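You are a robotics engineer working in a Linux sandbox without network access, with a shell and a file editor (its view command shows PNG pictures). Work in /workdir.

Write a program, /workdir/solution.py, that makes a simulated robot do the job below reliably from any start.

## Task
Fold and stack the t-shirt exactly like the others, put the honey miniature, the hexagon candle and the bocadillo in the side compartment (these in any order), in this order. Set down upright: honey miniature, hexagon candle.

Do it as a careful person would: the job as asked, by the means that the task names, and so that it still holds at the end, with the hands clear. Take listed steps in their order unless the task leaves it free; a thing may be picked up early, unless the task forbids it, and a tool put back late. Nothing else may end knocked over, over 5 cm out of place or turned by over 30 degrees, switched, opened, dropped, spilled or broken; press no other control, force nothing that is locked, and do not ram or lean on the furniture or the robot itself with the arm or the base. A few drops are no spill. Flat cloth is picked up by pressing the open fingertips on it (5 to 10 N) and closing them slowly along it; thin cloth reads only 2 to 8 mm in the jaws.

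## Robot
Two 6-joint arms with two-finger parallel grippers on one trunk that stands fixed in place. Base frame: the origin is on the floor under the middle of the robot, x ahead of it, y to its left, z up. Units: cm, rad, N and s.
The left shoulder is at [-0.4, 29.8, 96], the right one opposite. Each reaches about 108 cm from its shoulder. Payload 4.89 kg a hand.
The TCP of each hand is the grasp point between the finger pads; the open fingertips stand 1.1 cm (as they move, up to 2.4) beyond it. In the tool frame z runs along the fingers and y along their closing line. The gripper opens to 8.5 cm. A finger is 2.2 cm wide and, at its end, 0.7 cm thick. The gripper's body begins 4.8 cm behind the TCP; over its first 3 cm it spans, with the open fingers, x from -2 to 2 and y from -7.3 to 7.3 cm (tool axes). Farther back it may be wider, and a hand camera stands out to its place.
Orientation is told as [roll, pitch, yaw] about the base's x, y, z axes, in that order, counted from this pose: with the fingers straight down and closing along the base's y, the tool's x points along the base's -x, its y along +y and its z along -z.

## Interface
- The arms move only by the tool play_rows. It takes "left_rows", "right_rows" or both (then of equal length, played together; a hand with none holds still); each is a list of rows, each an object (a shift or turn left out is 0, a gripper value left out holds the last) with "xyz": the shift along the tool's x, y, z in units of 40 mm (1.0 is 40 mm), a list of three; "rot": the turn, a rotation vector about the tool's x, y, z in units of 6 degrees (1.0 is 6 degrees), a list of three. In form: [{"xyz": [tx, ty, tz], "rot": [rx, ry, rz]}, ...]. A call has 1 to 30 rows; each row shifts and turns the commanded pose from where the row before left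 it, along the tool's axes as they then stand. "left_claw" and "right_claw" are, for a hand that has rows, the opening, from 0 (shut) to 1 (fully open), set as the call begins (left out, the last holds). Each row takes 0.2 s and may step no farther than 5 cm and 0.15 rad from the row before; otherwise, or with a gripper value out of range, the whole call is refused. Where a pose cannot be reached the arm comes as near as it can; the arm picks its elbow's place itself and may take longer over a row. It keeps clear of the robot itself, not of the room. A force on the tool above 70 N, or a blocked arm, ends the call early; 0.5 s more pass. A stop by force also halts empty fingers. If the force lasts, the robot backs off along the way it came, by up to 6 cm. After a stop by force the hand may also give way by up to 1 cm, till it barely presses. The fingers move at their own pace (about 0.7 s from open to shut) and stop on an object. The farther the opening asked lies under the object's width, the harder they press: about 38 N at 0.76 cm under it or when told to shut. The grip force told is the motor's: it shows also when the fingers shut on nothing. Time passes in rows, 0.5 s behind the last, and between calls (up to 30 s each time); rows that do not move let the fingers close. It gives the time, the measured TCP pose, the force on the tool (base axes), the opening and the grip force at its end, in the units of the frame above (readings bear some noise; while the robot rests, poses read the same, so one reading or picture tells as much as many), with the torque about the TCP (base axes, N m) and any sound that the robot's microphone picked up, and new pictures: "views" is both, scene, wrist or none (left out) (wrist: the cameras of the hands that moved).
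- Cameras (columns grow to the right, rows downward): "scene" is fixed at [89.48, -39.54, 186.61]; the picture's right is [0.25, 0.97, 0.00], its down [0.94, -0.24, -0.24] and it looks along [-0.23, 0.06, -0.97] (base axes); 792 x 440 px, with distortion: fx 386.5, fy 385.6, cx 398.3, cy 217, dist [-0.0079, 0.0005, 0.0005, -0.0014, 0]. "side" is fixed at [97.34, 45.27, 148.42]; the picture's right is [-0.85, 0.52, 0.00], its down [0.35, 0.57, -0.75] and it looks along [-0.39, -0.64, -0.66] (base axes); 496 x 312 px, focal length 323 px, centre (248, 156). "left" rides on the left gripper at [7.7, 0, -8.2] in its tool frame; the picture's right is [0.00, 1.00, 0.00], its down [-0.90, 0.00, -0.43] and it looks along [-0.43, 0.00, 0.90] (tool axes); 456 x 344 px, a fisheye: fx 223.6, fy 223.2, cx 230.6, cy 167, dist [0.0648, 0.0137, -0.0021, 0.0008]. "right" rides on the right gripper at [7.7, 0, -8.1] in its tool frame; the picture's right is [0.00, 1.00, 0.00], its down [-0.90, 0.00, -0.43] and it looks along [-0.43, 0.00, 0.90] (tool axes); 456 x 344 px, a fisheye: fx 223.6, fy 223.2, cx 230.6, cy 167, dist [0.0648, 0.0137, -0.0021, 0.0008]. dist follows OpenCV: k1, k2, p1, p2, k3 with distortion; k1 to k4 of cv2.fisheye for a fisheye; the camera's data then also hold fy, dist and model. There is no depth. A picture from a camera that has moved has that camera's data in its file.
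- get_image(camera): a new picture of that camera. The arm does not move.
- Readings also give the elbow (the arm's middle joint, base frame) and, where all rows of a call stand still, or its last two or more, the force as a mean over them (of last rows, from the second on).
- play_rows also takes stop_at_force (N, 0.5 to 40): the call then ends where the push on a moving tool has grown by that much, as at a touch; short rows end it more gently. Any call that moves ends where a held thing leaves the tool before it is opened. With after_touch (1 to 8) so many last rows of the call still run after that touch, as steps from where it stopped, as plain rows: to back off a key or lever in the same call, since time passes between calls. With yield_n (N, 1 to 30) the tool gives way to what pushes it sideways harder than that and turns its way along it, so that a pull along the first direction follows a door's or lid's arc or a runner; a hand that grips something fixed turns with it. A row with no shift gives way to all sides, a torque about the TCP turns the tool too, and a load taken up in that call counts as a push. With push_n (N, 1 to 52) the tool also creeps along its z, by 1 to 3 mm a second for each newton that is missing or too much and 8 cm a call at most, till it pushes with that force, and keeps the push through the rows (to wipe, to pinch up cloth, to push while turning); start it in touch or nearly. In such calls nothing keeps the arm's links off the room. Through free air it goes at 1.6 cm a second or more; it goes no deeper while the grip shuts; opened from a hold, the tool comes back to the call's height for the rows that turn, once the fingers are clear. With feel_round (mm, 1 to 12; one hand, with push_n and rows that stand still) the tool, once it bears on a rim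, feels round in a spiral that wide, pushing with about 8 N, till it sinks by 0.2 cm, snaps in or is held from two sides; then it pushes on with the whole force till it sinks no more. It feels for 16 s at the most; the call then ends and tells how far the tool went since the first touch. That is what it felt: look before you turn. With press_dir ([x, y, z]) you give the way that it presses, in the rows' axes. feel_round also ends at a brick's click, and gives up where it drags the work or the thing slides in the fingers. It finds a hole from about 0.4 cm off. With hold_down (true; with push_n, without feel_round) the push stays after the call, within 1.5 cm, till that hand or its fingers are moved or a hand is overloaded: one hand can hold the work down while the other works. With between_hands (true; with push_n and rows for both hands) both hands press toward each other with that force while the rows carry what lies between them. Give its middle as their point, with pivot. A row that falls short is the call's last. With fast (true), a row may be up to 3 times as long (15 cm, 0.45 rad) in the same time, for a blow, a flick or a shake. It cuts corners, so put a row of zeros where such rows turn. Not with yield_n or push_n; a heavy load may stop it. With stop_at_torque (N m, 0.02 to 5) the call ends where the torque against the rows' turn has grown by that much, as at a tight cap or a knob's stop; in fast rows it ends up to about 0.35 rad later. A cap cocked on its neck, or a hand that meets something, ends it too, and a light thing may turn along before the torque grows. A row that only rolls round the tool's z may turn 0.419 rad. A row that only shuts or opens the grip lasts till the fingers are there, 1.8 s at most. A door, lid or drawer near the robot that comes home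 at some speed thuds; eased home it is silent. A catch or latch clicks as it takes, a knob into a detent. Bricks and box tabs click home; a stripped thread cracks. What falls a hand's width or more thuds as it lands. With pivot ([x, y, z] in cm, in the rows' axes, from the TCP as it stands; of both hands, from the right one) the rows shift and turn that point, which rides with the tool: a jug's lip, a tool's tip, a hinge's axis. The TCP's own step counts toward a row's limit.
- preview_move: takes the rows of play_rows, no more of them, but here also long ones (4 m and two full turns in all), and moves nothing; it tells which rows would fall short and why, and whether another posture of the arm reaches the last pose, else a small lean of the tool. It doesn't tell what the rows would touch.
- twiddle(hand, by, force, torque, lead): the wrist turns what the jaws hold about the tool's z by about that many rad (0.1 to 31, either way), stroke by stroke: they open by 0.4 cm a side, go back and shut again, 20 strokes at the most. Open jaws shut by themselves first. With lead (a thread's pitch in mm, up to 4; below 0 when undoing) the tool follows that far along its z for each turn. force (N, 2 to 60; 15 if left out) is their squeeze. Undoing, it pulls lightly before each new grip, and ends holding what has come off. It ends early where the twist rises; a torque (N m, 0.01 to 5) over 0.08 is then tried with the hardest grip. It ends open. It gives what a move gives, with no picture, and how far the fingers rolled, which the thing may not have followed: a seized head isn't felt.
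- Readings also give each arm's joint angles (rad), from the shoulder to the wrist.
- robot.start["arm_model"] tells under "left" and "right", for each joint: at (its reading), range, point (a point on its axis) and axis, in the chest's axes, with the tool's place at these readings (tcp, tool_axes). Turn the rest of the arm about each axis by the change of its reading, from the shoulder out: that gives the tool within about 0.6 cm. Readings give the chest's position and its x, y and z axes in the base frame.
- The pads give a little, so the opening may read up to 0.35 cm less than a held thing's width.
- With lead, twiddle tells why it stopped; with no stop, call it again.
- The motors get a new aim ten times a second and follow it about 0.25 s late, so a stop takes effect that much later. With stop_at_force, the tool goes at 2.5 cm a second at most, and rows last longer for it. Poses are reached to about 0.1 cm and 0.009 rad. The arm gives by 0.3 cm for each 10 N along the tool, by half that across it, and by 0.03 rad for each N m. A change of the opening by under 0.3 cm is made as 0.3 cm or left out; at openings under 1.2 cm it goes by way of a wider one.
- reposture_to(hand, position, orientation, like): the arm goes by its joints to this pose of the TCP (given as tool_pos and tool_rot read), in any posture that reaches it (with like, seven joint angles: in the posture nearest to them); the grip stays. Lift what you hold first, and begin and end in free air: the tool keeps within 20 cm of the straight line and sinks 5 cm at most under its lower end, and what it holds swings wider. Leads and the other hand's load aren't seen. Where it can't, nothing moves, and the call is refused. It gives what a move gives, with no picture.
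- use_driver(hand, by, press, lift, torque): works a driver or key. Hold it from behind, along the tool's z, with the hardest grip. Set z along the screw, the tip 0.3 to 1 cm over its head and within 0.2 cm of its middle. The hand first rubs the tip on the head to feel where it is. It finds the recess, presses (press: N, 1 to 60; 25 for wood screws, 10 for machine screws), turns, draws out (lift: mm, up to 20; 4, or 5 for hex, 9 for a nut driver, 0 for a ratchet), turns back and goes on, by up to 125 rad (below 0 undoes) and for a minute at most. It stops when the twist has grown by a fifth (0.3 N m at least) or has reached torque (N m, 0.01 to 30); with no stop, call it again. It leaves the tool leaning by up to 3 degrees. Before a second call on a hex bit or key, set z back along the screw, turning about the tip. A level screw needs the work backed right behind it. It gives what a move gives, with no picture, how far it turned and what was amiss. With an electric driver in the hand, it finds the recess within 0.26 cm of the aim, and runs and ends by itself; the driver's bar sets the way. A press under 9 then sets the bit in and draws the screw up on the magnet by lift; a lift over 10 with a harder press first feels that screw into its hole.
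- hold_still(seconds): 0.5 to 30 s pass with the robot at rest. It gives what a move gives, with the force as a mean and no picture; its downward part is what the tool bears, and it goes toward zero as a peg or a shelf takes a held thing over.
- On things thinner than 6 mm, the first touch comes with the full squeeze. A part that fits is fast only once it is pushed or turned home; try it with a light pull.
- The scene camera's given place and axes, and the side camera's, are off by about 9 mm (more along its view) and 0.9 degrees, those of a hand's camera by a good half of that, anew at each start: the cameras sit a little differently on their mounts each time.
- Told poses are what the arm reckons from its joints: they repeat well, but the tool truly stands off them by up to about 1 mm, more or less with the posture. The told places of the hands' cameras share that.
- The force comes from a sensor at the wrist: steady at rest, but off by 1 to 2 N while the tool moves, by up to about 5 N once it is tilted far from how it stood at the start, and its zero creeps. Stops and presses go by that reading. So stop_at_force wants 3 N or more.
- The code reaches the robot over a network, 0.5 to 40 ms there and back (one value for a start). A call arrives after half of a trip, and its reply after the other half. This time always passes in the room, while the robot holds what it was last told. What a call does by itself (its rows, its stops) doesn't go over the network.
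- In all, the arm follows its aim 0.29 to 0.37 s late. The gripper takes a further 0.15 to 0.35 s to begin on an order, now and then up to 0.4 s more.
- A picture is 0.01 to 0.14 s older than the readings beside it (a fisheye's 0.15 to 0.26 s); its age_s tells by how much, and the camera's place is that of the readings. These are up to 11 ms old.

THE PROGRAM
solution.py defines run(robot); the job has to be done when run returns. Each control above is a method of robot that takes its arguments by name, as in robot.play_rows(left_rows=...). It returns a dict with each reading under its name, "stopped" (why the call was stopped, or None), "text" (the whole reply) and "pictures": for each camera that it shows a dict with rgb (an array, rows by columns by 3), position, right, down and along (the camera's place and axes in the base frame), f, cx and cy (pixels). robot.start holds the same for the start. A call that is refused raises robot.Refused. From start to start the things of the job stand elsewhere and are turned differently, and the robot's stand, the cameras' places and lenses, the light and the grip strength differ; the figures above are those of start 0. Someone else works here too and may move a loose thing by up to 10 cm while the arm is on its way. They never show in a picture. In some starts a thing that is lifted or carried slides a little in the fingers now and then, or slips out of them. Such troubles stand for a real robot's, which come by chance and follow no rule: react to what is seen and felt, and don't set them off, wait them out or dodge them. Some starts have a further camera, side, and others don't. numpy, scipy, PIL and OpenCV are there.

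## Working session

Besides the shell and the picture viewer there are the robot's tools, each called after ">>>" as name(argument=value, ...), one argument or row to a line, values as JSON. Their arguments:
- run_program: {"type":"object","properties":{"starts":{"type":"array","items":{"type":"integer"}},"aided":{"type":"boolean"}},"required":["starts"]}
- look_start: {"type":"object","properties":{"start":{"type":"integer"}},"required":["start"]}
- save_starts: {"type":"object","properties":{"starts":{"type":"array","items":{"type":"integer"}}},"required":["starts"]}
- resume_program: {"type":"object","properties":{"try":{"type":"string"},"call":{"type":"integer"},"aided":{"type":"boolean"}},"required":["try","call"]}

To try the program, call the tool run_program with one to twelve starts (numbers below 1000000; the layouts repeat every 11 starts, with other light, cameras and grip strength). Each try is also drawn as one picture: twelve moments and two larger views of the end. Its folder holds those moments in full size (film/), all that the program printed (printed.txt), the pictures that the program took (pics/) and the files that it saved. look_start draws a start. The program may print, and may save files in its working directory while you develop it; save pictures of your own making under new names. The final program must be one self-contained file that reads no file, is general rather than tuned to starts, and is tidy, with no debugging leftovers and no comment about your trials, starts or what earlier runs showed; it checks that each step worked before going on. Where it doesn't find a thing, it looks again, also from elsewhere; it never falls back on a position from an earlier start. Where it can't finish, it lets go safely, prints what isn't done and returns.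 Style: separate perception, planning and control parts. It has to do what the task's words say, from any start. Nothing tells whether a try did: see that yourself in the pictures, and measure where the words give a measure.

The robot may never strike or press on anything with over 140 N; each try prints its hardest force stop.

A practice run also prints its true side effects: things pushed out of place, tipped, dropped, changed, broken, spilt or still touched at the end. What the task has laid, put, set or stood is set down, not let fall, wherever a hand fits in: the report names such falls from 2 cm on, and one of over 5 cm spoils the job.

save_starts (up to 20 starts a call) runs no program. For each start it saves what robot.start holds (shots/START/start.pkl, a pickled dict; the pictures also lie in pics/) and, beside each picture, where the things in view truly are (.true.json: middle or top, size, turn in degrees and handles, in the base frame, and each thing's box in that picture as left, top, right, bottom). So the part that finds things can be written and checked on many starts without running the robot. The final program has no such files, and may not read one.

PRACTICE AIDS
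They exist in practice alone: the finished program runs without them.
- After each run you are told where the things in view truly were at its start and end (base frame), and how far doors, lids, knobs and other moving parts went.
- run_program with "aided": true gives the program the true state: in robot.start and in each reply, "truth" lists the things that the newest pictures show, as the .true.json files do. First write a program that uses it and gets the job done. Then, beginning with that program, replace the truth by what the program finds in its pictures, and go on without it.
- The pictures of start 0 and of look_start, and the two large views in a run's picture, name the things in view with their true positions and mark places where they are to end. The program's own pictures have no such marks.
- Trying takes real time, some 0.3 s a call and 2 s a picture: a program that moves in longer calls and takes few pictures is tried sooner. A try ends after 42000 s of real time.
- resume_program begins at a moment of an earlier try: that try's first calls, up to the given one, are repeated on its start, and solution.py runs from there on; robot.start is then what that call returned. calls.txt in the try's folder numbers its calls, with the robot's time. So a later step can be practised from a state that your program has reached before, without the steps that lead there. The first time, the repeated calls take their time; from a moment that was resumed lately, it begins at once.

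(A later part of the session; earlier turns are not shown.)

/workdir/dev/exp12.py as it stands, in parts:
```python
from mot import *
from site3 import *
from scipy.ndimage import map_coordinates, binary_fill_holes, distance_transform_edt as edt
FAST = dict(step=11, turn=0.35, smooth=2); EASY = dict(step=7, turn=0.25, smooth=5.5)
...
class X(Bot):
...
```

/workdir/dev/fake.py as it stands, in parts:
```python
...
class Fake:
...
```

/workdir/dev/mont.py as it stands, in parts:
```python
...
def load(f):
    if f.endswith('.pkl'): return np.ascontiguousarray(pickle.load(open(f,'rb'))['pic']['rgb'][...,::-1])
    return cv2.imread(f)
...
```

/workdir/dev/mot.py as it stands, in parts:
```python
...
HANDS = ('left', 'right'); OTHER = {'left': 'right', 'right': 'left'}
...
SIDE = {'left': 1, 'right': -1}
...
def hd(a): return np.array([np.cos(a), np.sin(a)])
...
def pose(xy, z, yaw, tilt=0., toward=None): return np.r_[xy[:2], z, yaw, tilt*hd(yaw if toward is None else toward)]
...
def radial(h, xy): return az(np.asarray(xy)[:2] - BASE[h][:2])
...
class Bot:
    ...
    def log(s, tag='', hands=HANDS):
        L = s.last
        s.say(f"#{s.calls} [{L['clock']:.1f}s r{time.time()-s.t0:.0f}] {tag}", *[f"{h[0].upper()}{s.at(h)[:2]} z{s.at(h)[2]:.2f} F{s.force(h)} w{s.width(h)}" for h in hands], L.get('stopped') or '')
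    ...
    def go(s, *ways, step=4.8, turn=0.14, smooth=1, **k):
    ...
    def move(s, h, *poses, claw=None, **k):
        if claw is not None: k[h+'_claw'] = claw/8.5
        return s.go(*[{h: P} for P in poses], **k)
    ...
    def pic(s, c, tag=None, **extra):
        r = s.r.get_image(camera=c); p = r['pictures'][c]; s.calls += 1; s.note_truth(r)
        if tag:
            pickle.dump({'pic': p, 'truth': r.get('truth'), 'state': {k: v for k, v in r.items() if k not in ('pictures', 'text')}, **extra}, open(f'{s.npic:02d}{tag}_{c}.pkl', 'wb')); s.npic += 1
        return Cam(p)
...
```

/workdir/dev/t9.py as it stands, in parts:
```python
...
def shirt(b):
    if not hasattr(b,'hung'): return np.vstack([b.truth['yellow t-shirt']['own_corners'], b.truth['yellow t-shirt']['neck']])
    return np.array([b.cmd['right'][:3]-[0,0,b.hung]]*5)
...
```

View /workdir/v/a.png

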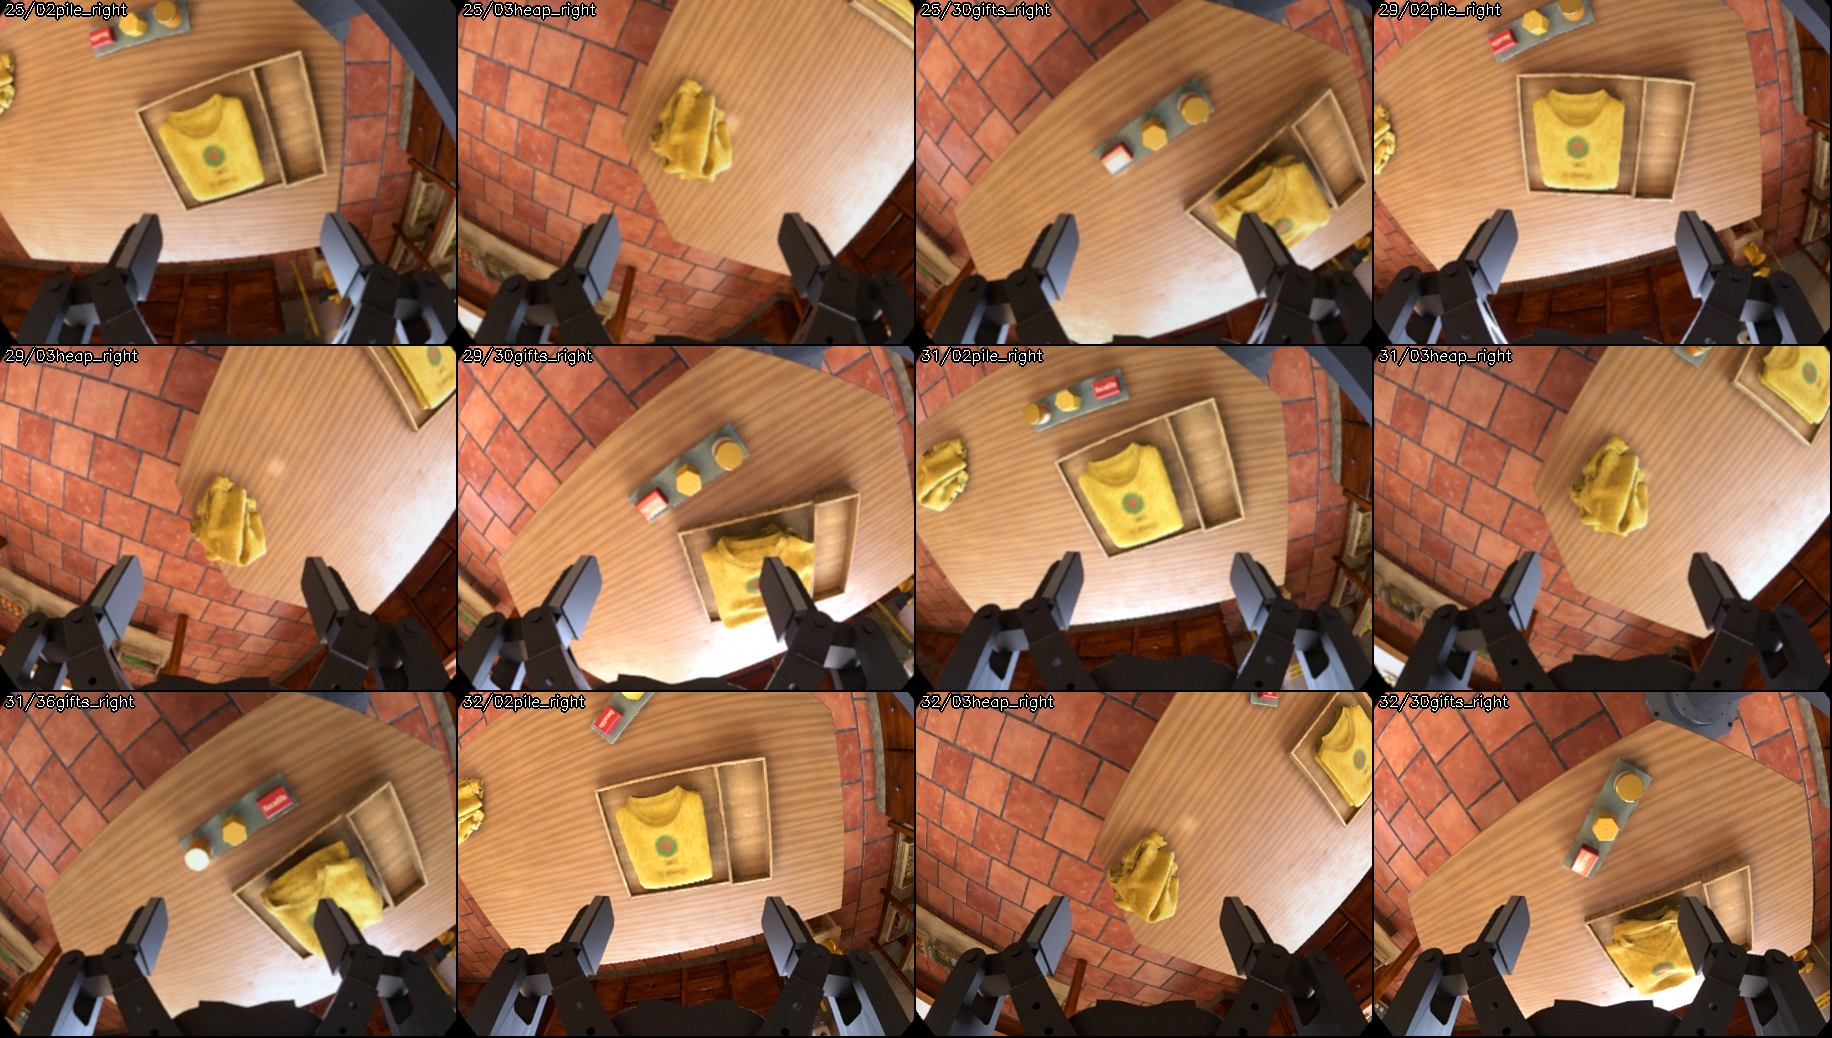

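View /workdir/v/b.png

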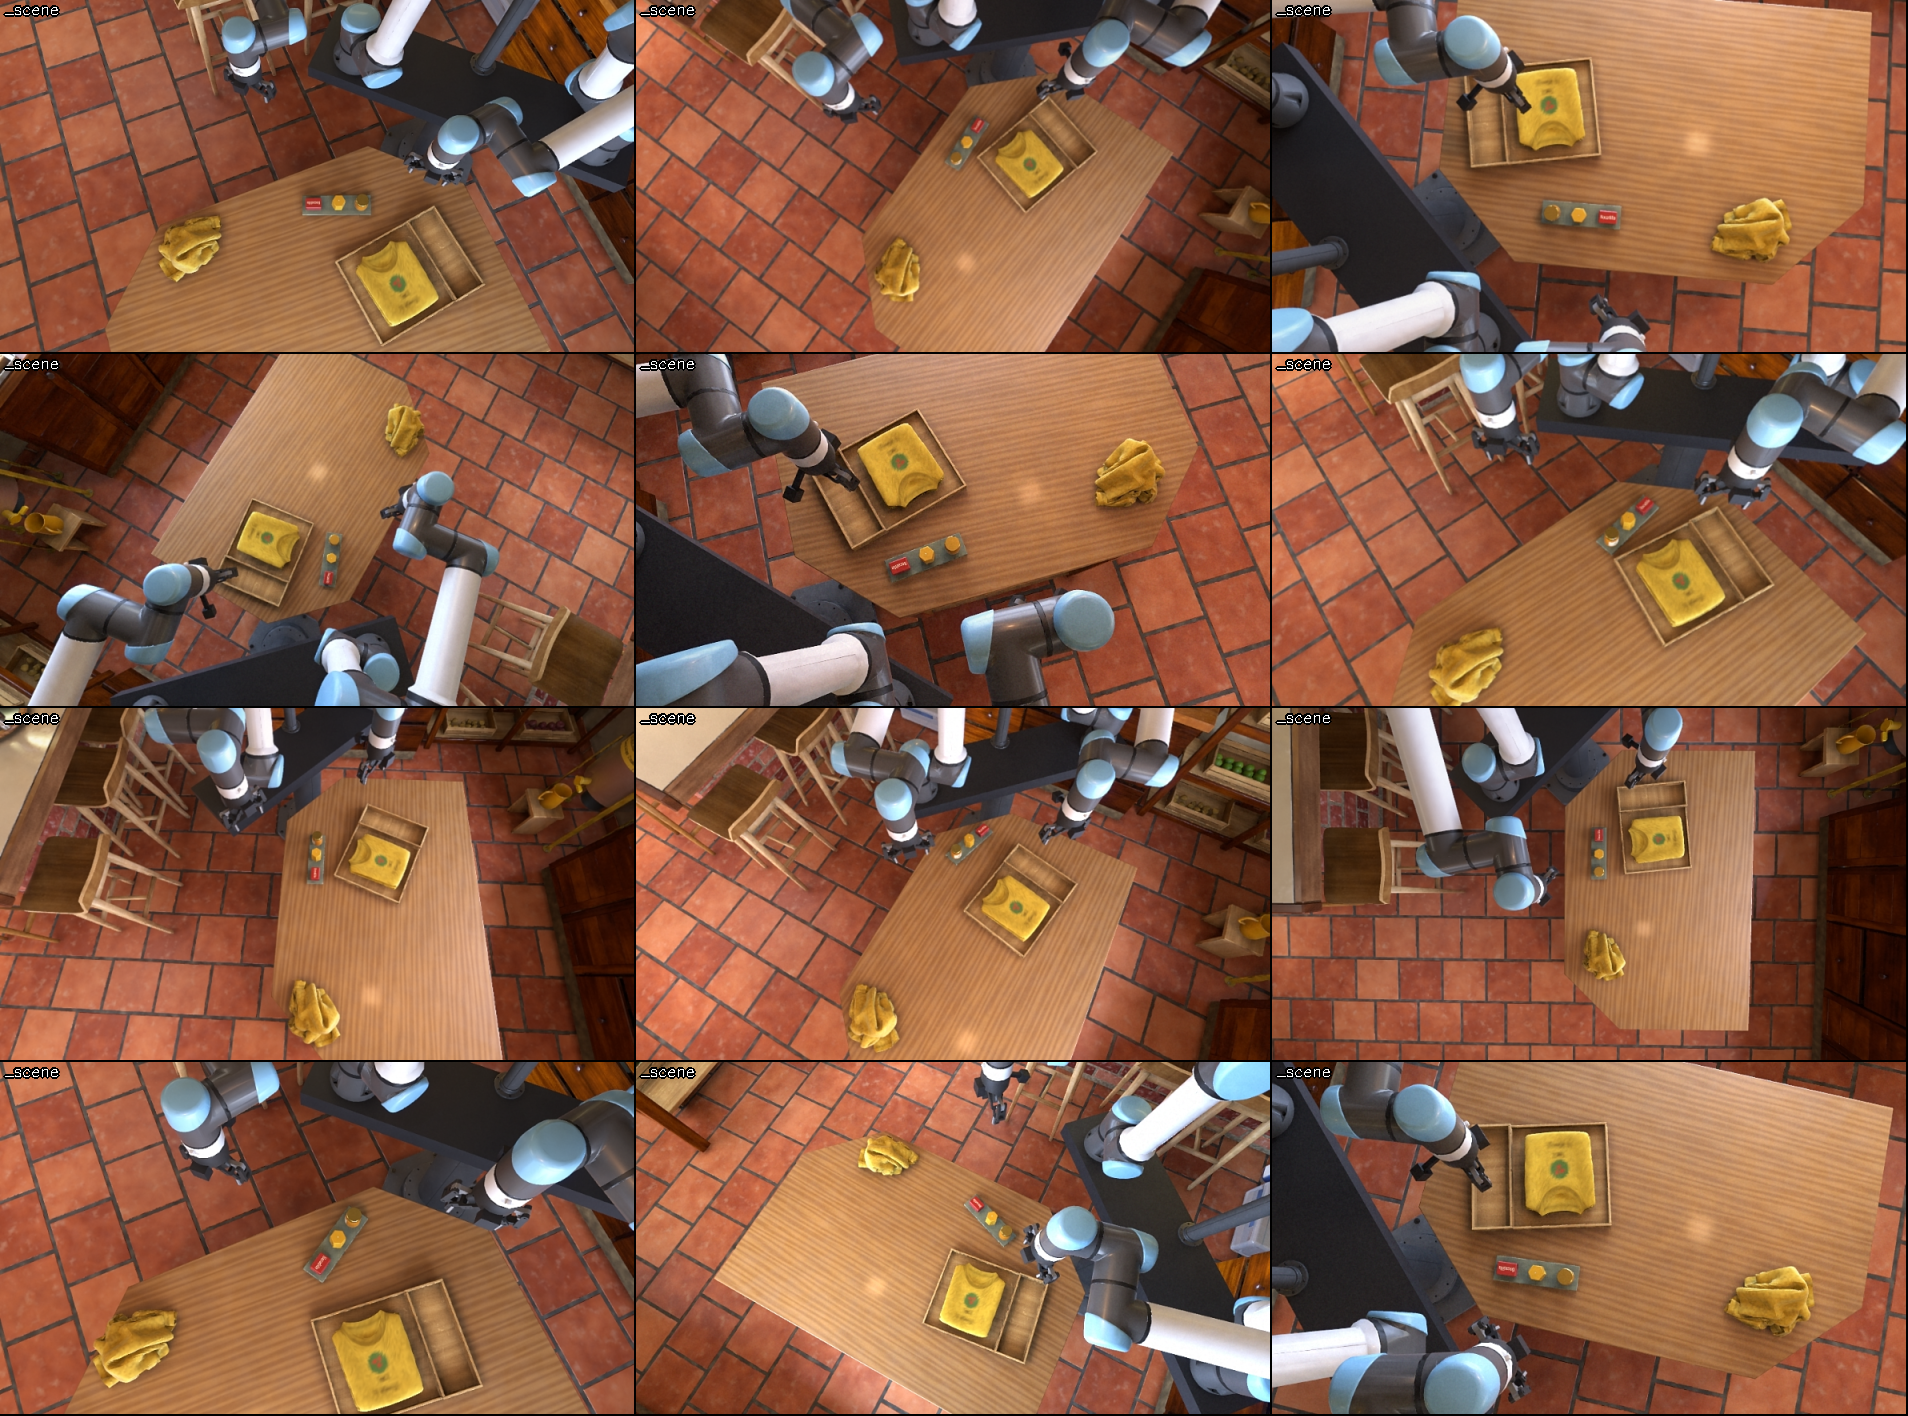

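```bash
cd /workdir/dev; cat > exp.py <<'E'
from exp12 import *
def over(h, xy, z, turn=0., off=0., side=0.):
    """camera `off` short of being straight above xy"""
    a = radial(h, xy) + turn
    return pose(np.asarray(xy[:2]) + (7.7 - off)*hd(a) + side*hd(a + np.pi/2), z, a)
def run(robot, s):
    b = X(robot); d = pickle.load(open('/workdir/dev/layouts.pkl', 'rb'))[s % 11]
    def shot(h, P, tag): b.move(h, P, claw=8.5, **FAST); b.go({h: b.cmd[h]}); b.pic(h, tag)
    b.go({h: pose((44, SIDE[h]*42), 128, -SIDE[h]*.2) for h in HANDS}, **FAST); b.go({h: b.cmd[h] for h in HANDS})
    for c in ('scene', 'left', 'right'): b.pic(c, 'survey')
    hp = d['hamper'].mean(0); h = 'left' if s % 11 == 2 else 'right'; b.move(OTHER[h], pose((35, -SIDE[h]*62), 112, 0), **FAST)
    shot(h, over(h, hp, 112, 0, 16), 'pile'); c = np.array(b.truth['folded yellow t-shirt']['centre'][:2])
    for z, turn, off, side in ((100, 1.5, 10, 8), (112, 2.7, 14, 0), (92, 0, 6, -10), (112, -1.5, 14, -10), (98, -2.7, 8, 0)): shot(h, over(h, c, z, turn, off, side), 'cal')
    bc = d['board'].mean(0); shot(h, over(h, bc, 105, 0, 6), 'board')
    for n in ('honey miniature', 'hexagon candle', 'bocadillo'): shot(h, over(h, b.truth[n]['centre'], 93, 0, 3), 'gift')
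    shot(h, over(h, bc, 100, 0, -4), 'board')
    if h == 'left': b.move(h, pose((35, 62), 112, 0), **FAST)
    h = 'right'; c = b.truth['yellow t-shirt']['centre']; shot(h, over(h, c, 108, 0, 14), 'heap'); shot(h, over(h, b.shirt()[3], 92, 0, 8), 'tip'); b.log('end')
E
sed -i 's/^from site3 import \*/from site3 import */' exp12.py; cat > t19.py <<'E'
import os, exp, fake
os.makedirs('/tmp/f', exist_ok=True); os.chdir('/tmp/f')
for s in range(11):
    r=fake.Fake(s); r.truth.append(dict(name='folded yellow t-shirt',centre=[96.3,52.6,78.2],yaw=86)) if s%11==2 else 0
    try: exp.run(r,s); print(s,round(r.st['clock']))
    except KeyError as e: print(s,e)
E
python t19.py | cut -c1-120
```

```text
0 32
1 32
2 35
3 32
4 32
5 32
6 32
7 32
8 33
9 32
10 32
```

```bash
cd /workdir; cat solution.py; ls dev; cat dev/exp.py
```

```text
import sys, os, re
sys.path.insert(0, '/workdir/dev')
def run(robot):
    import exp
    m = re.search(r'start(\d+)', os.getcwd())
    exp.run(robot, int(m.group(1)) if m else 0)
__pycache__
crop.py
ctl.py
exp.py
exp10.py
exp11.py
exp12.py
exp5.py
exp8.py
exp9.py
fake.py
geo.py
kin.py
layouts.pkl
mont.py
mot.py
raw.py
sheet.py
site2.py
site3.py
site_.py
t1.py
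t10.py
t11.py
t12.py
t13.py
t14.py
t15.py
t16.py
t17.py
t18.py
t19.py
t2.py
t3.py
t4.py
t5.py
t6.py
t7.py
t8.py
t9.py
from exp12 import *
def over(h, xy, z, turn=0., off=0., side=0.):
    """camera `off` short of being straight above xy"""
    a = radial(h, xy) + turn
    return pose(np.asarray(xy[:2]) + (7.7 - off)*hd(a) + side*hd(a + np.pi/2), z, a)
def run(robot, s):
    b = X(robot); d = pickle.load(open('/workdir/dev/layouts.pkl', 'rb'))[s % 11]
    def shot(h, P, tag): b.move(h, P, claw=8.5, **FAST); b.go({h: b.cmd[h]}); b.pic(h, tag)
    b.go({h: pose((44, SIDE[h]*42), 128, -SIDE[h]*.2) for h in HANDS}, **FAST); b.go({h: b.cmd[h] for h in HANDS})
    for c in ('scene', 'left', 'right'): b.pic(c, 'survey')
    hp = d['hamper'].mean(0); h = 'left' if s % 11 == 2 else 'right'; b.move(OTHER[h], pose((35, -SIDE[h]*62), 112, 0), **FAST)
    shot(h, over(h, hp, 112, 0, 16), 'pile'); c = np.array(b.truth['folded yellow t-shirt']['centre'][:2])
    for z, turn, off, side in ((100, 1.5, 10, 8), (112, 2.7, 14, 0), (92, 0, 6, -10), (112, -1.5, 14, -10), (98, -2.7, 8, 0)): shot(h, over(h, c, z, turn, off, side), 'cal')
    bc = d['board'].mean(0); shot(h, over(h, bc, 105, 0, 6), 'board')
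    for n in ('honey miniature', 'hexagon candle', 'bocadillo'): shot(h, over(h, b.truth[n]['centre'], 93, 0, 3), 'gift')
    shot(h, over(h, bc, 100, 0, -4), 'board')
    if h == 'left': b.move(h, pose((35, 62), 112, 0), **FAST)
    h = 'right'; c = b.truth['yellow t-shirt']['centre']; shot(h, over(h, c, 108, 0, 14), 'heap'); shot(h, over(h, b.shirt()[3], 92, 0, 8), 'tip'); b.log('end')
```

```bash
cd /workdir/dev; cat geo.py; cat mot.py; cat site_.py site2.py site3.py
```

```text
import numpy as np, cv2
from scipy.spatial.transform import Rotation as Rot

class Cam:
    def __init__(s, p):
        s.rgb = p.get('rgb'); s.pos = np.array(p['position'], float)
        s.R = np.array([p['right'], p['down'], p['along']], float)
        s.fx = p['f']; s.fy = p.get('fy', p['f']); s.cx = p['cx']; s.cy = p['cy']
        s.model = p.get('model', 'pin'); s.dist = np.array(p.get('dist', [0]*5), float)
    def project(s, P):
        P = np.asarray(P, float)
        q = (P - s.pos) @ s.R.T
        if s.model == 'fisheye':
            r = np.hypot(q[..., 0], q[..., 1]) + 1e-9
            t = np.arctan2(r, q[..., 2]); k = s.dist; t2 = t*t
            td = t*(1 + t2*(k[0] + t2*(k[1] + t2*(k[2] + t2*k[3]))))
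            x, y = q[..., 0]/r*td, q[..., 1]/r*td
        else:
            z = np.maximum(q[..., 2], 1e-3)
            x, y = q[..., 0]/z, q[..., 1]/z
            k1, k2, p1, p2, k3 = s.dist; r2 = np.minimum(x*x + y*y, 4)
            g = 1 + r2*(k1 + r2*(k2 + r2*k3))
            x, y = x*g + 2*p1*x*y + p2*(r2 + 2*x*x), y*g + p1*(r2 + 2*y*y) + 2*p2*x*y
        return np.stack([s.fx*x + s.cx, s.fy*y + s.cy], -1)
    def rays(s, uv):
        uv = np.asarray(uv, float)
        x = (uv[..., 0] - s.cx)/s.fx; y = (uv[..., 1] - s.cy)/s.fy
        if s.model == 'fisheye':
            td = np.hypot(x, y) + 1e-9; t = td.copy(); k = s.dist
            for _ in range(8):
                t2 = t*t
                t = t - (t*(1 + t2*(k[0] + t2*(k[1] + t2*(k[2] + t2*k[3])))) - td)/(1 + t2*(3*k[0] + t2*(5*k[1] + t2*(7*k[2] + 9*t2*k[3]))))
            d = np.stack([x/td*np.sin(t), y/td*np.sin(t), np.cos(t)], -1)
        else:
            k1, k2, p1, p2, k3 = s.dist; a, b = x.copy(), y.copy()
            for _ in range(5):
                r2 = a*a + b*b; g = 1 + r2*(k1 + r2*(k2 + r2*k3))
                a, b = (x - 2*p1*a*b - p2*(r2 + 2*a*a))/g, (y - p1*(r2 + 2*b*b) - 2*p2*a*b)/g
            d = np.stack([a, b, np.ones_like(a)], -1); d /= np.linalg.norm(d, axis=-1, keepdims=True)
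        return d @ s.R
    def on_plane(s, uv, z):
        d = s.rays(uv)
        return s.pos + d*((z - s.pos[2])/d[..., 2])[..., None]

def ortho(cam, x0, x1, y0, y1, z, res):
    """robot at the bottom, +x up, +y left"""
    xs = np.arange(x1, x0, -res); ys = np.arange(y1, y0, -res)
    X, Y = np.meshgrid(xs, ys, indexing='ij')
    uv = cam.project(np.stack([X, Y, np.full_like(X, z)], -1)).astype(np.float32)
    return cv2.remap(cam.rgb, uv[..., 0], uv[..., 1], cv2.INTER_CUBIC)
"""Pose = [x, y, z, yaw, lean_x, lean_y] of the shut fingertips."""
import numpy as np, time, pickle, os
from scipy.spatial.transform import Rotation as Rot
from geo import *
np.set_printoptions(precision=1, suppress=True, linewidth=200)
HANDS = ('left', 'right'); OTHER = {'left': 'right', 'right': 'left'}
BASE = {'left': np.array([6., 42., 96.]), 'right': np.array([6., -42., 96.])}
SIDE = {'left': 1, 'right': -1}
R0 = np.diag([-1., 1., -1.]); UP = np.array([0, 0, 1., 0, 0, 0]); TIP = 2.45
def unit(v):
    v = np.asarray(v, float); return v/np.linalg.norm(v)
def hd(a): return np.array([np.cos(a), np.sin(a)])
def az(v): return np.arctan2(v[1], v[0])
def wrap(a): return (a + np.pi) % (2*np.pi) - np.pi
def pose(xy, z, yaw, tilt=0., toward=None): return np.r_[xy[:2], z, yaw, tilt*hd(yaw if toward is None else toward)]
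def axes(P): return Rot.from_rotvec([P[5], -P[4], 0]).as_matrix() @ Rot.from_euler('z', P[3]).as_matrix() @ R0
def tcp(P):
    R = axes(P); return P[:3] - R[:, 2]*TIP, R
def from_tcp(p, rpy, near):
    R = Rot.from_euler('xyz', rpy).as_matrix() @ R0; z = R[:, 2]
    lean = z[:2]/max(np.hypot(*z[:2]), 1e-9)*np.arccos(np.clip(-z[2], -1, 1))
    Q = Rot.from_rotvec([-lean[1], lean[0], 0]).as_matrix() @ R @ R0
    return np.r_[p + z*TIP, near + wrap(np.arctan2(Q[1, 0], Q[0, 0]) - near), lean]
def retreat(w): return 1.35*(w/8.5)**2.4
def arm(h, P):
    """slack of reach (cm), wrist roll (rad), height of wrist 1"""
    p, R = tcp(P); z = R[:, 2]; c = p - 24.2*z - BASE[h]; rho = max(np.hypot(*c[:2]), 14)
    a = az(c) + SIDE[h]*np.arcsin(13.3/rho); n = np.r_[-np.sin(a), np.cos(a), 0]
    out = unit(np.cross(z, n)); w = c - 10*out + SIDE[h]*13.3*n
    return 81.6 - np.linalg.norm(w), np.arctan2(R[:, 1] @ out, -R[:, 0] @ out), w[2] + 96
def radial(h, xy): return az(np.asarray(xy)[:2] - BASE[h][:2])
def grip_pose(h, xy, z, closing, yaw=None, most=0.62):
    """fingertips level, closing along heading `closing`; least lean that reaches"""
    r = radial(h, xy)
    if yaw is None: yaw = r + wrap(2*(closing + np.pi/2 - r))/2
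    sg = np.sign(np.cos(yaw - r))
    for t in np.arange(0, most + .01, most/7):
        P = pose(xy, z, yaw, t*sg)
        if min(arm(h, P)[0], arm(h, P + UP*4)[0]) > 1.0: break
    return P
def reach_pose(h, xy, z, yaw, most=0.62):
    for t in np.arange(0, most + .01, most/7):
        P = pose(xy, z, yaw, t, radial(h, xy))
        if arm(h, P)[0] > 1.0: break
    return P
def within_reach(h, P, need=0.7):
    """the same fingertip place, with as much more outward lean as reaching it takes"""
    out = np.r_[0, 0, 0, 0, hd(radial(h, P))]; lo, hi = 0., max(0, 1.15 + (P[2] - 96)/100 - P[4:] @ out[4:])
    if arm(h, P)[0] >= need: return P
    for _ in range(9):
        t = (lo + hi)/2
        lo, hi = (lo, t) if arm(h, P + out*t)[0] >= need else (t, hi)
    return P + out*hi

class Bot:
    def __init__(s, robot):
        s.r = robot; s.last = robot.start; s.t0 = time.time(); s.f = open('log.txt', 'a'); s.calls = 0; s.truth = {}; s.npic = 0
        s.cmd = {h: np.zeros(6) for h in HANDS}; s.sync(); s.note_truth(robot.start)
    def note_truth(s, r):
        for t in r.get('truth') or []:
            if t['name'].startswith('folded') and t['centre'][2] < 77: continue
            s.truth[t['name']] = t
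    def say(s, *a): print(*a, file=s.f, flush=True)
    def at(s, h): return from_tcp(np.array(s.last[h+'_tool_pos']), s.last[h+'_tool_rot'], s.cmd[h][3])
    def force(s, h): return np.array(s.last[h+'_force'])
    def width(s, h): return s.last[h+'_width']
    def sync(s, hands=HANDS):
        for h in hands: s.cmd[h] = s.at(h)
    def log(s, tag='', hands=HANDS):
        L = s.last
        s.say(f"#{s.calls} [{L['clock']:.1f}s r{time.time()-s.t0:.0f}] {tag}", *[f"{h[0].upper()}{s.at(h)[:2]} z{s.at(h)[2]:.2f} F{s.force(h)} w{s.width(h)}" for h in hands], L.get('stopped') or '')
    def play(s, **k):
        s.last = s.r.play_rows(**k); s.calls += 1
        short = [l for l in s.last['text'].split('\n') if 'out of reach' in l or 'short' in l or 'would meet' in l]
        if short: s.say('   !!', short[0][:200])
        if s.last['stopped'] and 'stop_at_force' not in k: s.say('   !!', s.last['stopped'])
        if s.last['stopped'] or short or 'push_n' in k: s.sync([h for h in HANDS if h+'_rows' in k])
        return not (s.last['stopped'] or short)
    def plan(s, ways, step, turn, smooth):
        hands = [h for h in HANDS if any(h in w for w in ways)]; W = {h: [s.cmd[h]] for h in hands}; T = [0.]; raw = dict(s.cmd)
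        for w in ways:
            to = {h: np.array(w.get(h, raw[h]), float) for h in hands}
            m = 1 + int(max(np.linalg.norm((to[h] - raw[h])*[1, 1, 1, 10, 10, 10]) for h in hands)/3)
            for u in np.arange(1, m + 1)/m:
                n = w.get('n', 1e-6)/m
                for h in hands:
                    a = W[h][-1]; b = within_reach(h, raw[h] + (to[h] - raw[h])*u); W[h].append(b)
                    n = max(n, (np.linalg.norm(b[:3] - a[:3]) + TIP*np.linalg.norm(b[4:] - a[4:]))/step, (abs(b[3] - a[3]) + np.linalg.norm(b[4:] - a[4:]))/turn)
                T.append(T[-1] + n)
            raw.update(to)
        N = int(np.ceil(T[-1])); t = np.arange(N + 1)*T[-1]/N; out = {}
        for h in hands:
            X = np.stack([np.interp(t, T, np.array(W[h])[:, i]) for i in range(6)], 1)
            if smooth > 1:
                k = np.ones(int(np.ceil(smooth))); k[[0, -1]] -= (len(k) - smooth)/2; k /= k.sum(); m = len(k) - 1
                X = np.vstack([X[:1]]*m + [X] + [X[-1:]]*m); X = np.stack([np.convolve(X[:, i], k, 'valid') for i in range(6)], 1)
            out[h] = X[1:]
        return out
    def go(s, *ways, step=4.8, turn=0.14, smooth=1, **k):
        if step > 5 or turn > 0.15: k['fast'] = True
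        paths = s.plan(ways, step, turn, smooth); n = len(next(iter(paths.values())))
        for i in range(0, n, 30):
            rows = {}
            for h, X in paths.items():
                p, R = tcp(s.cmd[h]); out = []
                for P in X[i:i+30]:
                    q, Q = tcp(P)
                    out.append({'xyz': list(R.T @ (q - p)/4), 'rot': list(Rot.from_matrix(R.T @ Q).as_rotvec()/np.radians(6))}); p, R = q, Q
                s.cmd[h] = P; rows[h+'_rows'] = out
            if not s.play(**rows, **k): return False
        return True
    def move(s, h, *poses, claw=None, **k):
        if claw is not None: k[h+'_claw'] = claw/8.5
        return s.go(*[{h: P} for P in poses], **k)
    def claw(s, h, w, n=1): return s.play(**{h+'_rows': [{}]*n, h+'_claw': w/8.5})
    def pic(s, c, tag=None, **extra):
        r = s.r.get_image(camera=c); p = r['pictures'][c]; s.calls += 1; s.note_truth(r)
        if tag:
            pickle.dump({'pic': p, 'truth': r.get('truth'), 'state': {k: v for k, v in r.items() if k not in ('pictures', 'text')}, **extra}, open(f'{s.npic:02d}{tag}_{c}.pkl', 'wb')); s.npic += 1
        return Cam(p)
    def shirt(s):
        t = s.truth['yellow t-shirt']; return np.vstack([t['own_corners'], t['neck']])
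from mot import *
def outside(poly, p):
    """signed distance of points to a convex polygon, >0 outside"""
    e = np.roll(poly, -1, 0) - poly; L = np.linalg.norm(e, axis=1); t = e/L[:, None]; n = np.c_[t[:, 1], -t[:, 0]]
    n *= np.sign(((poly - poly.mean(0))*n).sum(1))[:, None]
    d = p @ n.T - (poly*n).sum(1); s = p @ t.T - (poly*t).sum(1); far = np.hypot(d, s - np.clip(s, 0, L)).min(-1)
    return np.where(d.max(-1) > 0, far, -far)
class Frame:
    """x toward the right of someone at the hem, y from hem to collar"""
    def __init__(s, o, a): s.o = np.array(o[:2], float); s.a = a; s.M = np.array([hd(a - np.pi/2), hd(a)])
    def __call__(s, p): return s.o + np.asarray(p, float) @ s.M
    def local(s, p): return (np.asarray(p)[..., :2] - s.o) @ s.M.T
def both(pts): return [(sg*x, y) for x, y in pts for sg in (1, -1)]
def search(d, bare, cloth, reach, headings, pivot, over=(), soft=2.0, bias=None):
    from scipy.ndimage import map_coordinates
    G = np.stack(np.meshgrid(np.arange(0, 160, 1.), np.arange(-130, 130, 1.), indexing='ij'), -1)
    field = {k: outside(d[k], G) for k in ('table', 'hamper', 'board')}
    X, Y, A = np.meshgrid(np.arange(25, 105, 1.5), np.arange(-80, 60, 1.5), np.radians(headings), indexing='ij')
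    c = np.stack([X, Y], -1).reshape(-1, 2); A = A.ravel(); keep = (outside(d['table'], c) < 0) & (outside(d['hamper'], c) > 0); c, A = c[keep], A[keep]
    ey = np.c_[np.cos(A), np.sin(A)]; ex = np.c_[ey[:, 1], -ey[:, 0]]
    W = lambda p: c + (p[0] - pivot[0])*ex + (p[1] - pivot[1])*ey
    at = lambda k, p: map_coordinates(field[k], (W(p) + [0, 130]).T, order=1, mode='nearest')
    m = [np.minimum(-at('table', p) - 1, at('hamper', p) - 1.5) for p in bare] + [at('board', p) - 3 for p in list(bare) + list(cloth)] + [4 - at('table', p) for p in cloth]
    m += [at('board', p) for p in over] + [r - np.linalg.norm(W(p) - BASE[h][:2], axis=1) for h, p, r in reach]
    m = np.array(m); cost = np.exp(-np.clip(m, -30, 30)/soft).sum(0); i = cost.argmin()
    return Frame(W((0, 0))[i], A[i]), m[:, i].min(), int(m[:, i].argmin())
def collar_site(d, headings=np.arange(120, 281, 5)):
    R = [(h, (SIDE[h]*x, y), r) for h in HANDS for x, y, r in [(22, 16, 106), (22, 42, 105), (22, 33, 103.5), (13.5, 39, 101)]]
    return search(d, both([(15, 40), (6, 44), (0, 45), (14, 36), (7, 37)]), both([(24, 32), (21, 25), (16, 15), (8, 15), (16, 22), (8, 25), (20, 38)]), R, headings, (0, 40), both([(23, 42)]))
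def half_site(d, sg):
    R = [(h, (SIDE[h]*x, y), r) for h in HANDS for x, y, r in [(13.5, 40, 103), (13.5, 21, 105)]] + [('left', (sg*9.5, 23), 101), ('right', (sg*9.5, 41), 101)]
    return search(d, [(sg*x, y) for x in (6, 13) for y in (20, 28, 36, 44)], both([(24, 32), (21, 24), (16, 21), (16, 44), (8, 44), (8, 21), (0, 44), (20, 38)]), R, np.arange(170, 281, 5), (sg*9.5, 32))
if __name__ == '__main__':
    import cv2; from mont import *
    ims = []
    for L, d in pickle.load(open('layouts.pkl', 'rb')).items():
        f = lambda p: (np.array(p)[..., :2] - d['o']) @ d['A'].T; g = lambda p: np.round(np.stack([(f(p)[..., 0] + 12)*3.2, (90 - f(p)[..., 1])*3.2], -1)).astype(int)
        im = np.full((310, 440, 3), 255, np.uint8); cv2.polylines(im, [g(d['table'])], True, (0, 0, 0), 2)
        for k in ('hamper', 'board'): cv2.fillPoly(im, [g(d[k])], (60, 100, 160))
        for h, c in (('left', (0, 160, 0)), ('right', (200, 0, 0))): cv2.circle(im, tuple(g(BASE[h])), int(103*3.2), c, 1)
        txt = f'{L}:'
        for (F, m, i), y0, col in ((collar_site(d), 15, (0, 0, 255)), (half_site(d, 1), 21.5, (0, 200, 200)), (half_site(d, -1), 21.5, (255, 0, 255))):
            half = np.array([[15.5, y0], [16, 25], [21, 25], [24.5, 32], [15, 40], [6, 44], [0, 42]]); cv2.polylines(im, [g(F(np.vstack([half, half[::-1]*[-1, 1]])))], True, col, 2)
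            txt += f' {m:.1f}/{np.degrees(F.a):.0f}/c{i}'
        ims.append(label(im, txt))
    cv2.imwrite('../v/a.png', grid(ims, 4))
from site_ import *
from scipy.ndimage import map_coordinates
def turned(p, phi):
    """shirt coordinates -> hanging coordinates (y along gravity)"""
    return np.asarray(p, float) @ np.array([[np.cos(phi), np.sin(phi)], [-np.sin(phi), np.cos(phi)]])
def diag_site(d, tilt=5):
    phi = np.radians(38.7 - tilt); T = lambda *p: [tuple(turned(q, phi)) for q in p]
    (R, L), pin = T((-23, 33), (15, 2)), T((-12, 39), (12, 39))
    bare = T((-14, 38), (14, 38), (-5, 44), (5, 44), (-11, 42), (11, 42), (-11, 34), (11, 34), (0, 38))
    cloth = T((-24, 32), (24, 31), (20, 35), (-20, 35), (16, 22), (15, 2), (5, 9), (-5, 17), (-15, 25))
    G = np.stack(np.meshgrid(np.arange(0, 160, 1.), np.arange(-130, 130, 1.), indexing='ij'), -1)
    field = {k: outside(d[k], G) for k in ('table', 'hamper', 'board')}; best = []
    for face in (1, -1):
        X, Y, A = np.meshgrid(np.arange(25, 105, 1.5), np.arange(-80, 60, 1.5), np.radians(np.arange(-75, 76, 5) + 90 + 90*face), indexing='ij')
        c = np.stack([X, Y], -1).reshape(-1, 2); A = A.ravel(); keep = (outside(d['table'], c) < 0) & (outside(d['hamper'], c) > 0); c, A = c[keep], A[keep]
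        ey = np.c_[np.cos(A), np.sin(A)]; ex = np.c_[ey[:, 1], -ey[:, 0]]*face; pv = T((0, 41))[0]
        W = lambda p: c + (p[0] - pv[0])*ex + (p[1] - pv[1])*ey
        at = lambda k, p: map_coordinates(field[k], (W(p) + [0, 130]).T, order=1, mode='nearest')
        m = [np.minimum(-at('table', p) - 1, at('hamper', p) - 1.5) for p in bare] + [at('board', p) - 3 for p in bare + cloth] + [3 - at('table', p) for p in cloth]
        m += [r - np.linalg.norm(W(p) - BASE[h][:2], axis=1) for h, p, r in [('right', R, 103), ('right', (R[0], R[1] + 26), 107), ('left', (L[0], R[1] + 26), 107), ('left', L, 103), ('right', pin[0], 100), ('left', pin[1], 100)]]
        m += [np.linalg.norm(W(p) - BASE[h][:2], axis=1) - 38 for h, p in [('right', R), ('right', (R[0], R[1] + 26)), ('left', (L[0], R[1] + 26)), ('left', L)]]
        m = np.array(m); cost = np.exp(-np.clip(m, -30, 30)/2.).sum(0); i = cost.argmin()
        F = Frame(W((0, 0))[i], A[i]); F.M[0] *= face; F.face = face; best.append((cost[i], F, m[:, i].min(), int(m[:, i].argmin())))
    return best
if __name__ == '__main__':
    import cv2; from mont import *
    ims = []
    for L, d in pickle.load(open('layouts.pkl', 'rb')).items():
        f = lambda p: (np.array(p)[..., :2] - d['o']) @ d['A'].T; g = lambda p: np.round(np.stack([(f(p)[..., 0] + 12)*3.2, (90 - f(p)[..., 1])*3.2], -1)).astype(int)
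        im = np.full((310, 440, 3), 255, np.uint8); cv2.polylines(im, [g(d['table'])], True, (0, 0, 0), 2)
        for k in ('hamper', 'board'): cv2.fillPoly(im, [g(d[k])], (60, 100, 160))
        for h, c in (('left', (0, 160, 0)), ('right', (200, 0, 0))): cv2.circle(im, tuple(g(BASE[h])), int(103*3.2), c, 1)
        txt = f'{L}:'
        for (c, F, m, i), col in zip(diag_site(d), ((0, 0, 255), (255, 0, 255))):
            P = turned([[15, 2], [16, 25], [21, 25], [24.5, 32], [15, 40], [5, 44], [0, 42.5], [-5, 44], [-15, 40], [-24.5, 32]], np.radians(33.7)); cv2.polylines(im, [g(F(P))], True, col, 2)
            txt += f' {m:.1f}/{np.degrees(F.a):.0f}/c{i}/{c:.2f}'
        ims.append(label(im, txt))
    cv2.imwrite('../v/a.png', grid(ims, 4))
from site2 import *
PHI = np.radians(33.7); AHEAD = np.array([np.sin(PHI), np.cos(PHI)])*[1, 1]
AHEAD = turned((0, 1), -PHI)
def up_site(d, xs=13.5, drag=4.):
    R, L = np.array((-23, 33)), np.array((15, 2)); pin = (-xs, 39.5), (xs, 39.5)
    G = np.stack(np.meshgrid(np.arange(0, 160, 1.), np.arange(-130, 130, 1.), indexing='ij'), -1)
    field = {k: outside(d[k], G) for k in ('table', 'hamper', 'board')}
    X, Y, A = np.meshgrid(np.arange(25, 105, 1.), np.arange(-80, 60, 1.), np.radians(np.arange(172, 261, 4)), indexing='ij')
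    c = np.stack([X, Y], -1).reshape(-1, 2); A = A.ravel(); keep = (outside(d['table'], c) < 0) & (outside(d['hamper'], c) > 0); c, A = c[keep], A[keep]
    ey = np.c_[np.cos(A), np.sin(A)]; ex = np.c_[ey[:, 1], -ey[:, 0]]
    W = lambda p: c + p[0]*ex + (p[1] - 41)*ey
    at = lambda k, p: map_coordinates(field[k], (W(p) + [0, 130]).T, order=1, mode='nearest')
    top = [(-24, 32), (-19, 36), (-13, 40), (-5, 44), (5, 44), (13, 40), (19, 36), (24, 32)]
    m = {}
    for p in pin: m['ham', p] = at('hamper', p) - 3.5; m['tab', p] = -at('table', p) - 3
    for p in [(0, 43), (7, 42), (-7, 42)]: m['ham', p] = at('hamper', p); m['tab', p] = -at('table', p)
    hull = np.array([(15, 2), (26, 33), (15 + drag*.6, 39.5 + drag*.8), (5 + drag*.6, 44 + drag*.8), (-5 + drag*.5, 44 + drag*.7), (-15, 40), (-25, 32)])
    B = d['board']; m['board'] = np.min([outside(hull, np.c_[((p - c)*ex).sum(1), ((p - c)*ey).sum(1) + 41]) for p in np.vstack([B, (B + np.roll(B, 1, 0))/2])], 0) - .5
    for p in [(15, 2), (24, 32), (-24, 32), (0, 14), (-15, 25)]: m['on', p] = 5 - at('table', p)
    for h, p, r in [('right', R, 104), ('left', L, 108), ('right', pin[0], 100), ('left', pin[1], 100)]: m['reach', tuple(p)] = r - np.linalg.norm(W(p) - BASE[h][:2], axis=1)
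    m['reach L0'] = 110 - np.linalg.norm(W(L + AHEAD*(26 + drag)) - BASE['left'][:2], axis=1)
    for h, p in (('right', R), ('left', L)): m['near', h] = np.linalg.norm(W(p + AHEAD*(26 + drag)) - BASE[h][:2], axis=1) - 30
    M = np.array(list(m.values())); cost = np.exp(-np.clip(M, -30, 30)/1.5).sum(0) + .3*(A - np.radians(225))**2; i = cost.argmin()
    F = Frame(W((0, 0))[i], A[i]); return F, [(k, round(float(M[j, i]), 1)) for j, k in sorted(enumerate(m), key=lambda t: M[t[0], i])[:3]]
if __name__ == '__main__':
    import cv2; from mont import *
    ims = []; print(AHEAD)
    for L, d in pickle.load(open('layouts.pkl', 'rb')).items():
        f = lambda p: (np.array(p)[..., :2] - d['o']) @ d['A'].T; g = lambda p: np.round(np.stack([(f(p)[..., 0] + 12)*3.2, (90 - f(p)[..., 1])*3.2], -1)).astype(int)
        im = np.full((310, 440, 3), 255, np.uint8); cv2.polylines(im, [g(d['table'])], True, (0, 0, 0), 2)
        for k in ('hamper', 'board'): cv2.fillPoly(im, [g(d[k])], (60, 100, 160))
        for h, c in (('left', (0, 160, 0)), ('right', (200, 0, 0))): cv2.circle(im, tuple(g(BASE[h])), int(100*3.2), c, 1)
        t = time.time(); F, m = up_site(d, 14.5); print(L, round(np.degrees(F.a)), F((0, 41)), m, round(time.time() - t, 1))
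        P = np.array([[15, 2], [16, 25], [21, 25], [24.5, 32], [15, 40], [5, 44], [0, 42.5], [-5, 44], [-15, 40], [-24.5, 32]]); cv2.polylines(im, [g(F(P))], True, (0, 0, 255), 2)
        cv2.polylines(im, [g(F(P[[0, -1]] + AHEAD*30))], False, (255, 0, 255), 1)
        for sg in (1, -1): cv2.circle(im, tuple(g(F((sg*14.5, 39.5)))), 4, (0, 0, 0), -1)
        ims.append(label(im, str(L)))
    cv2.imwrite('../v/a.png', grid(ims, 4))
```

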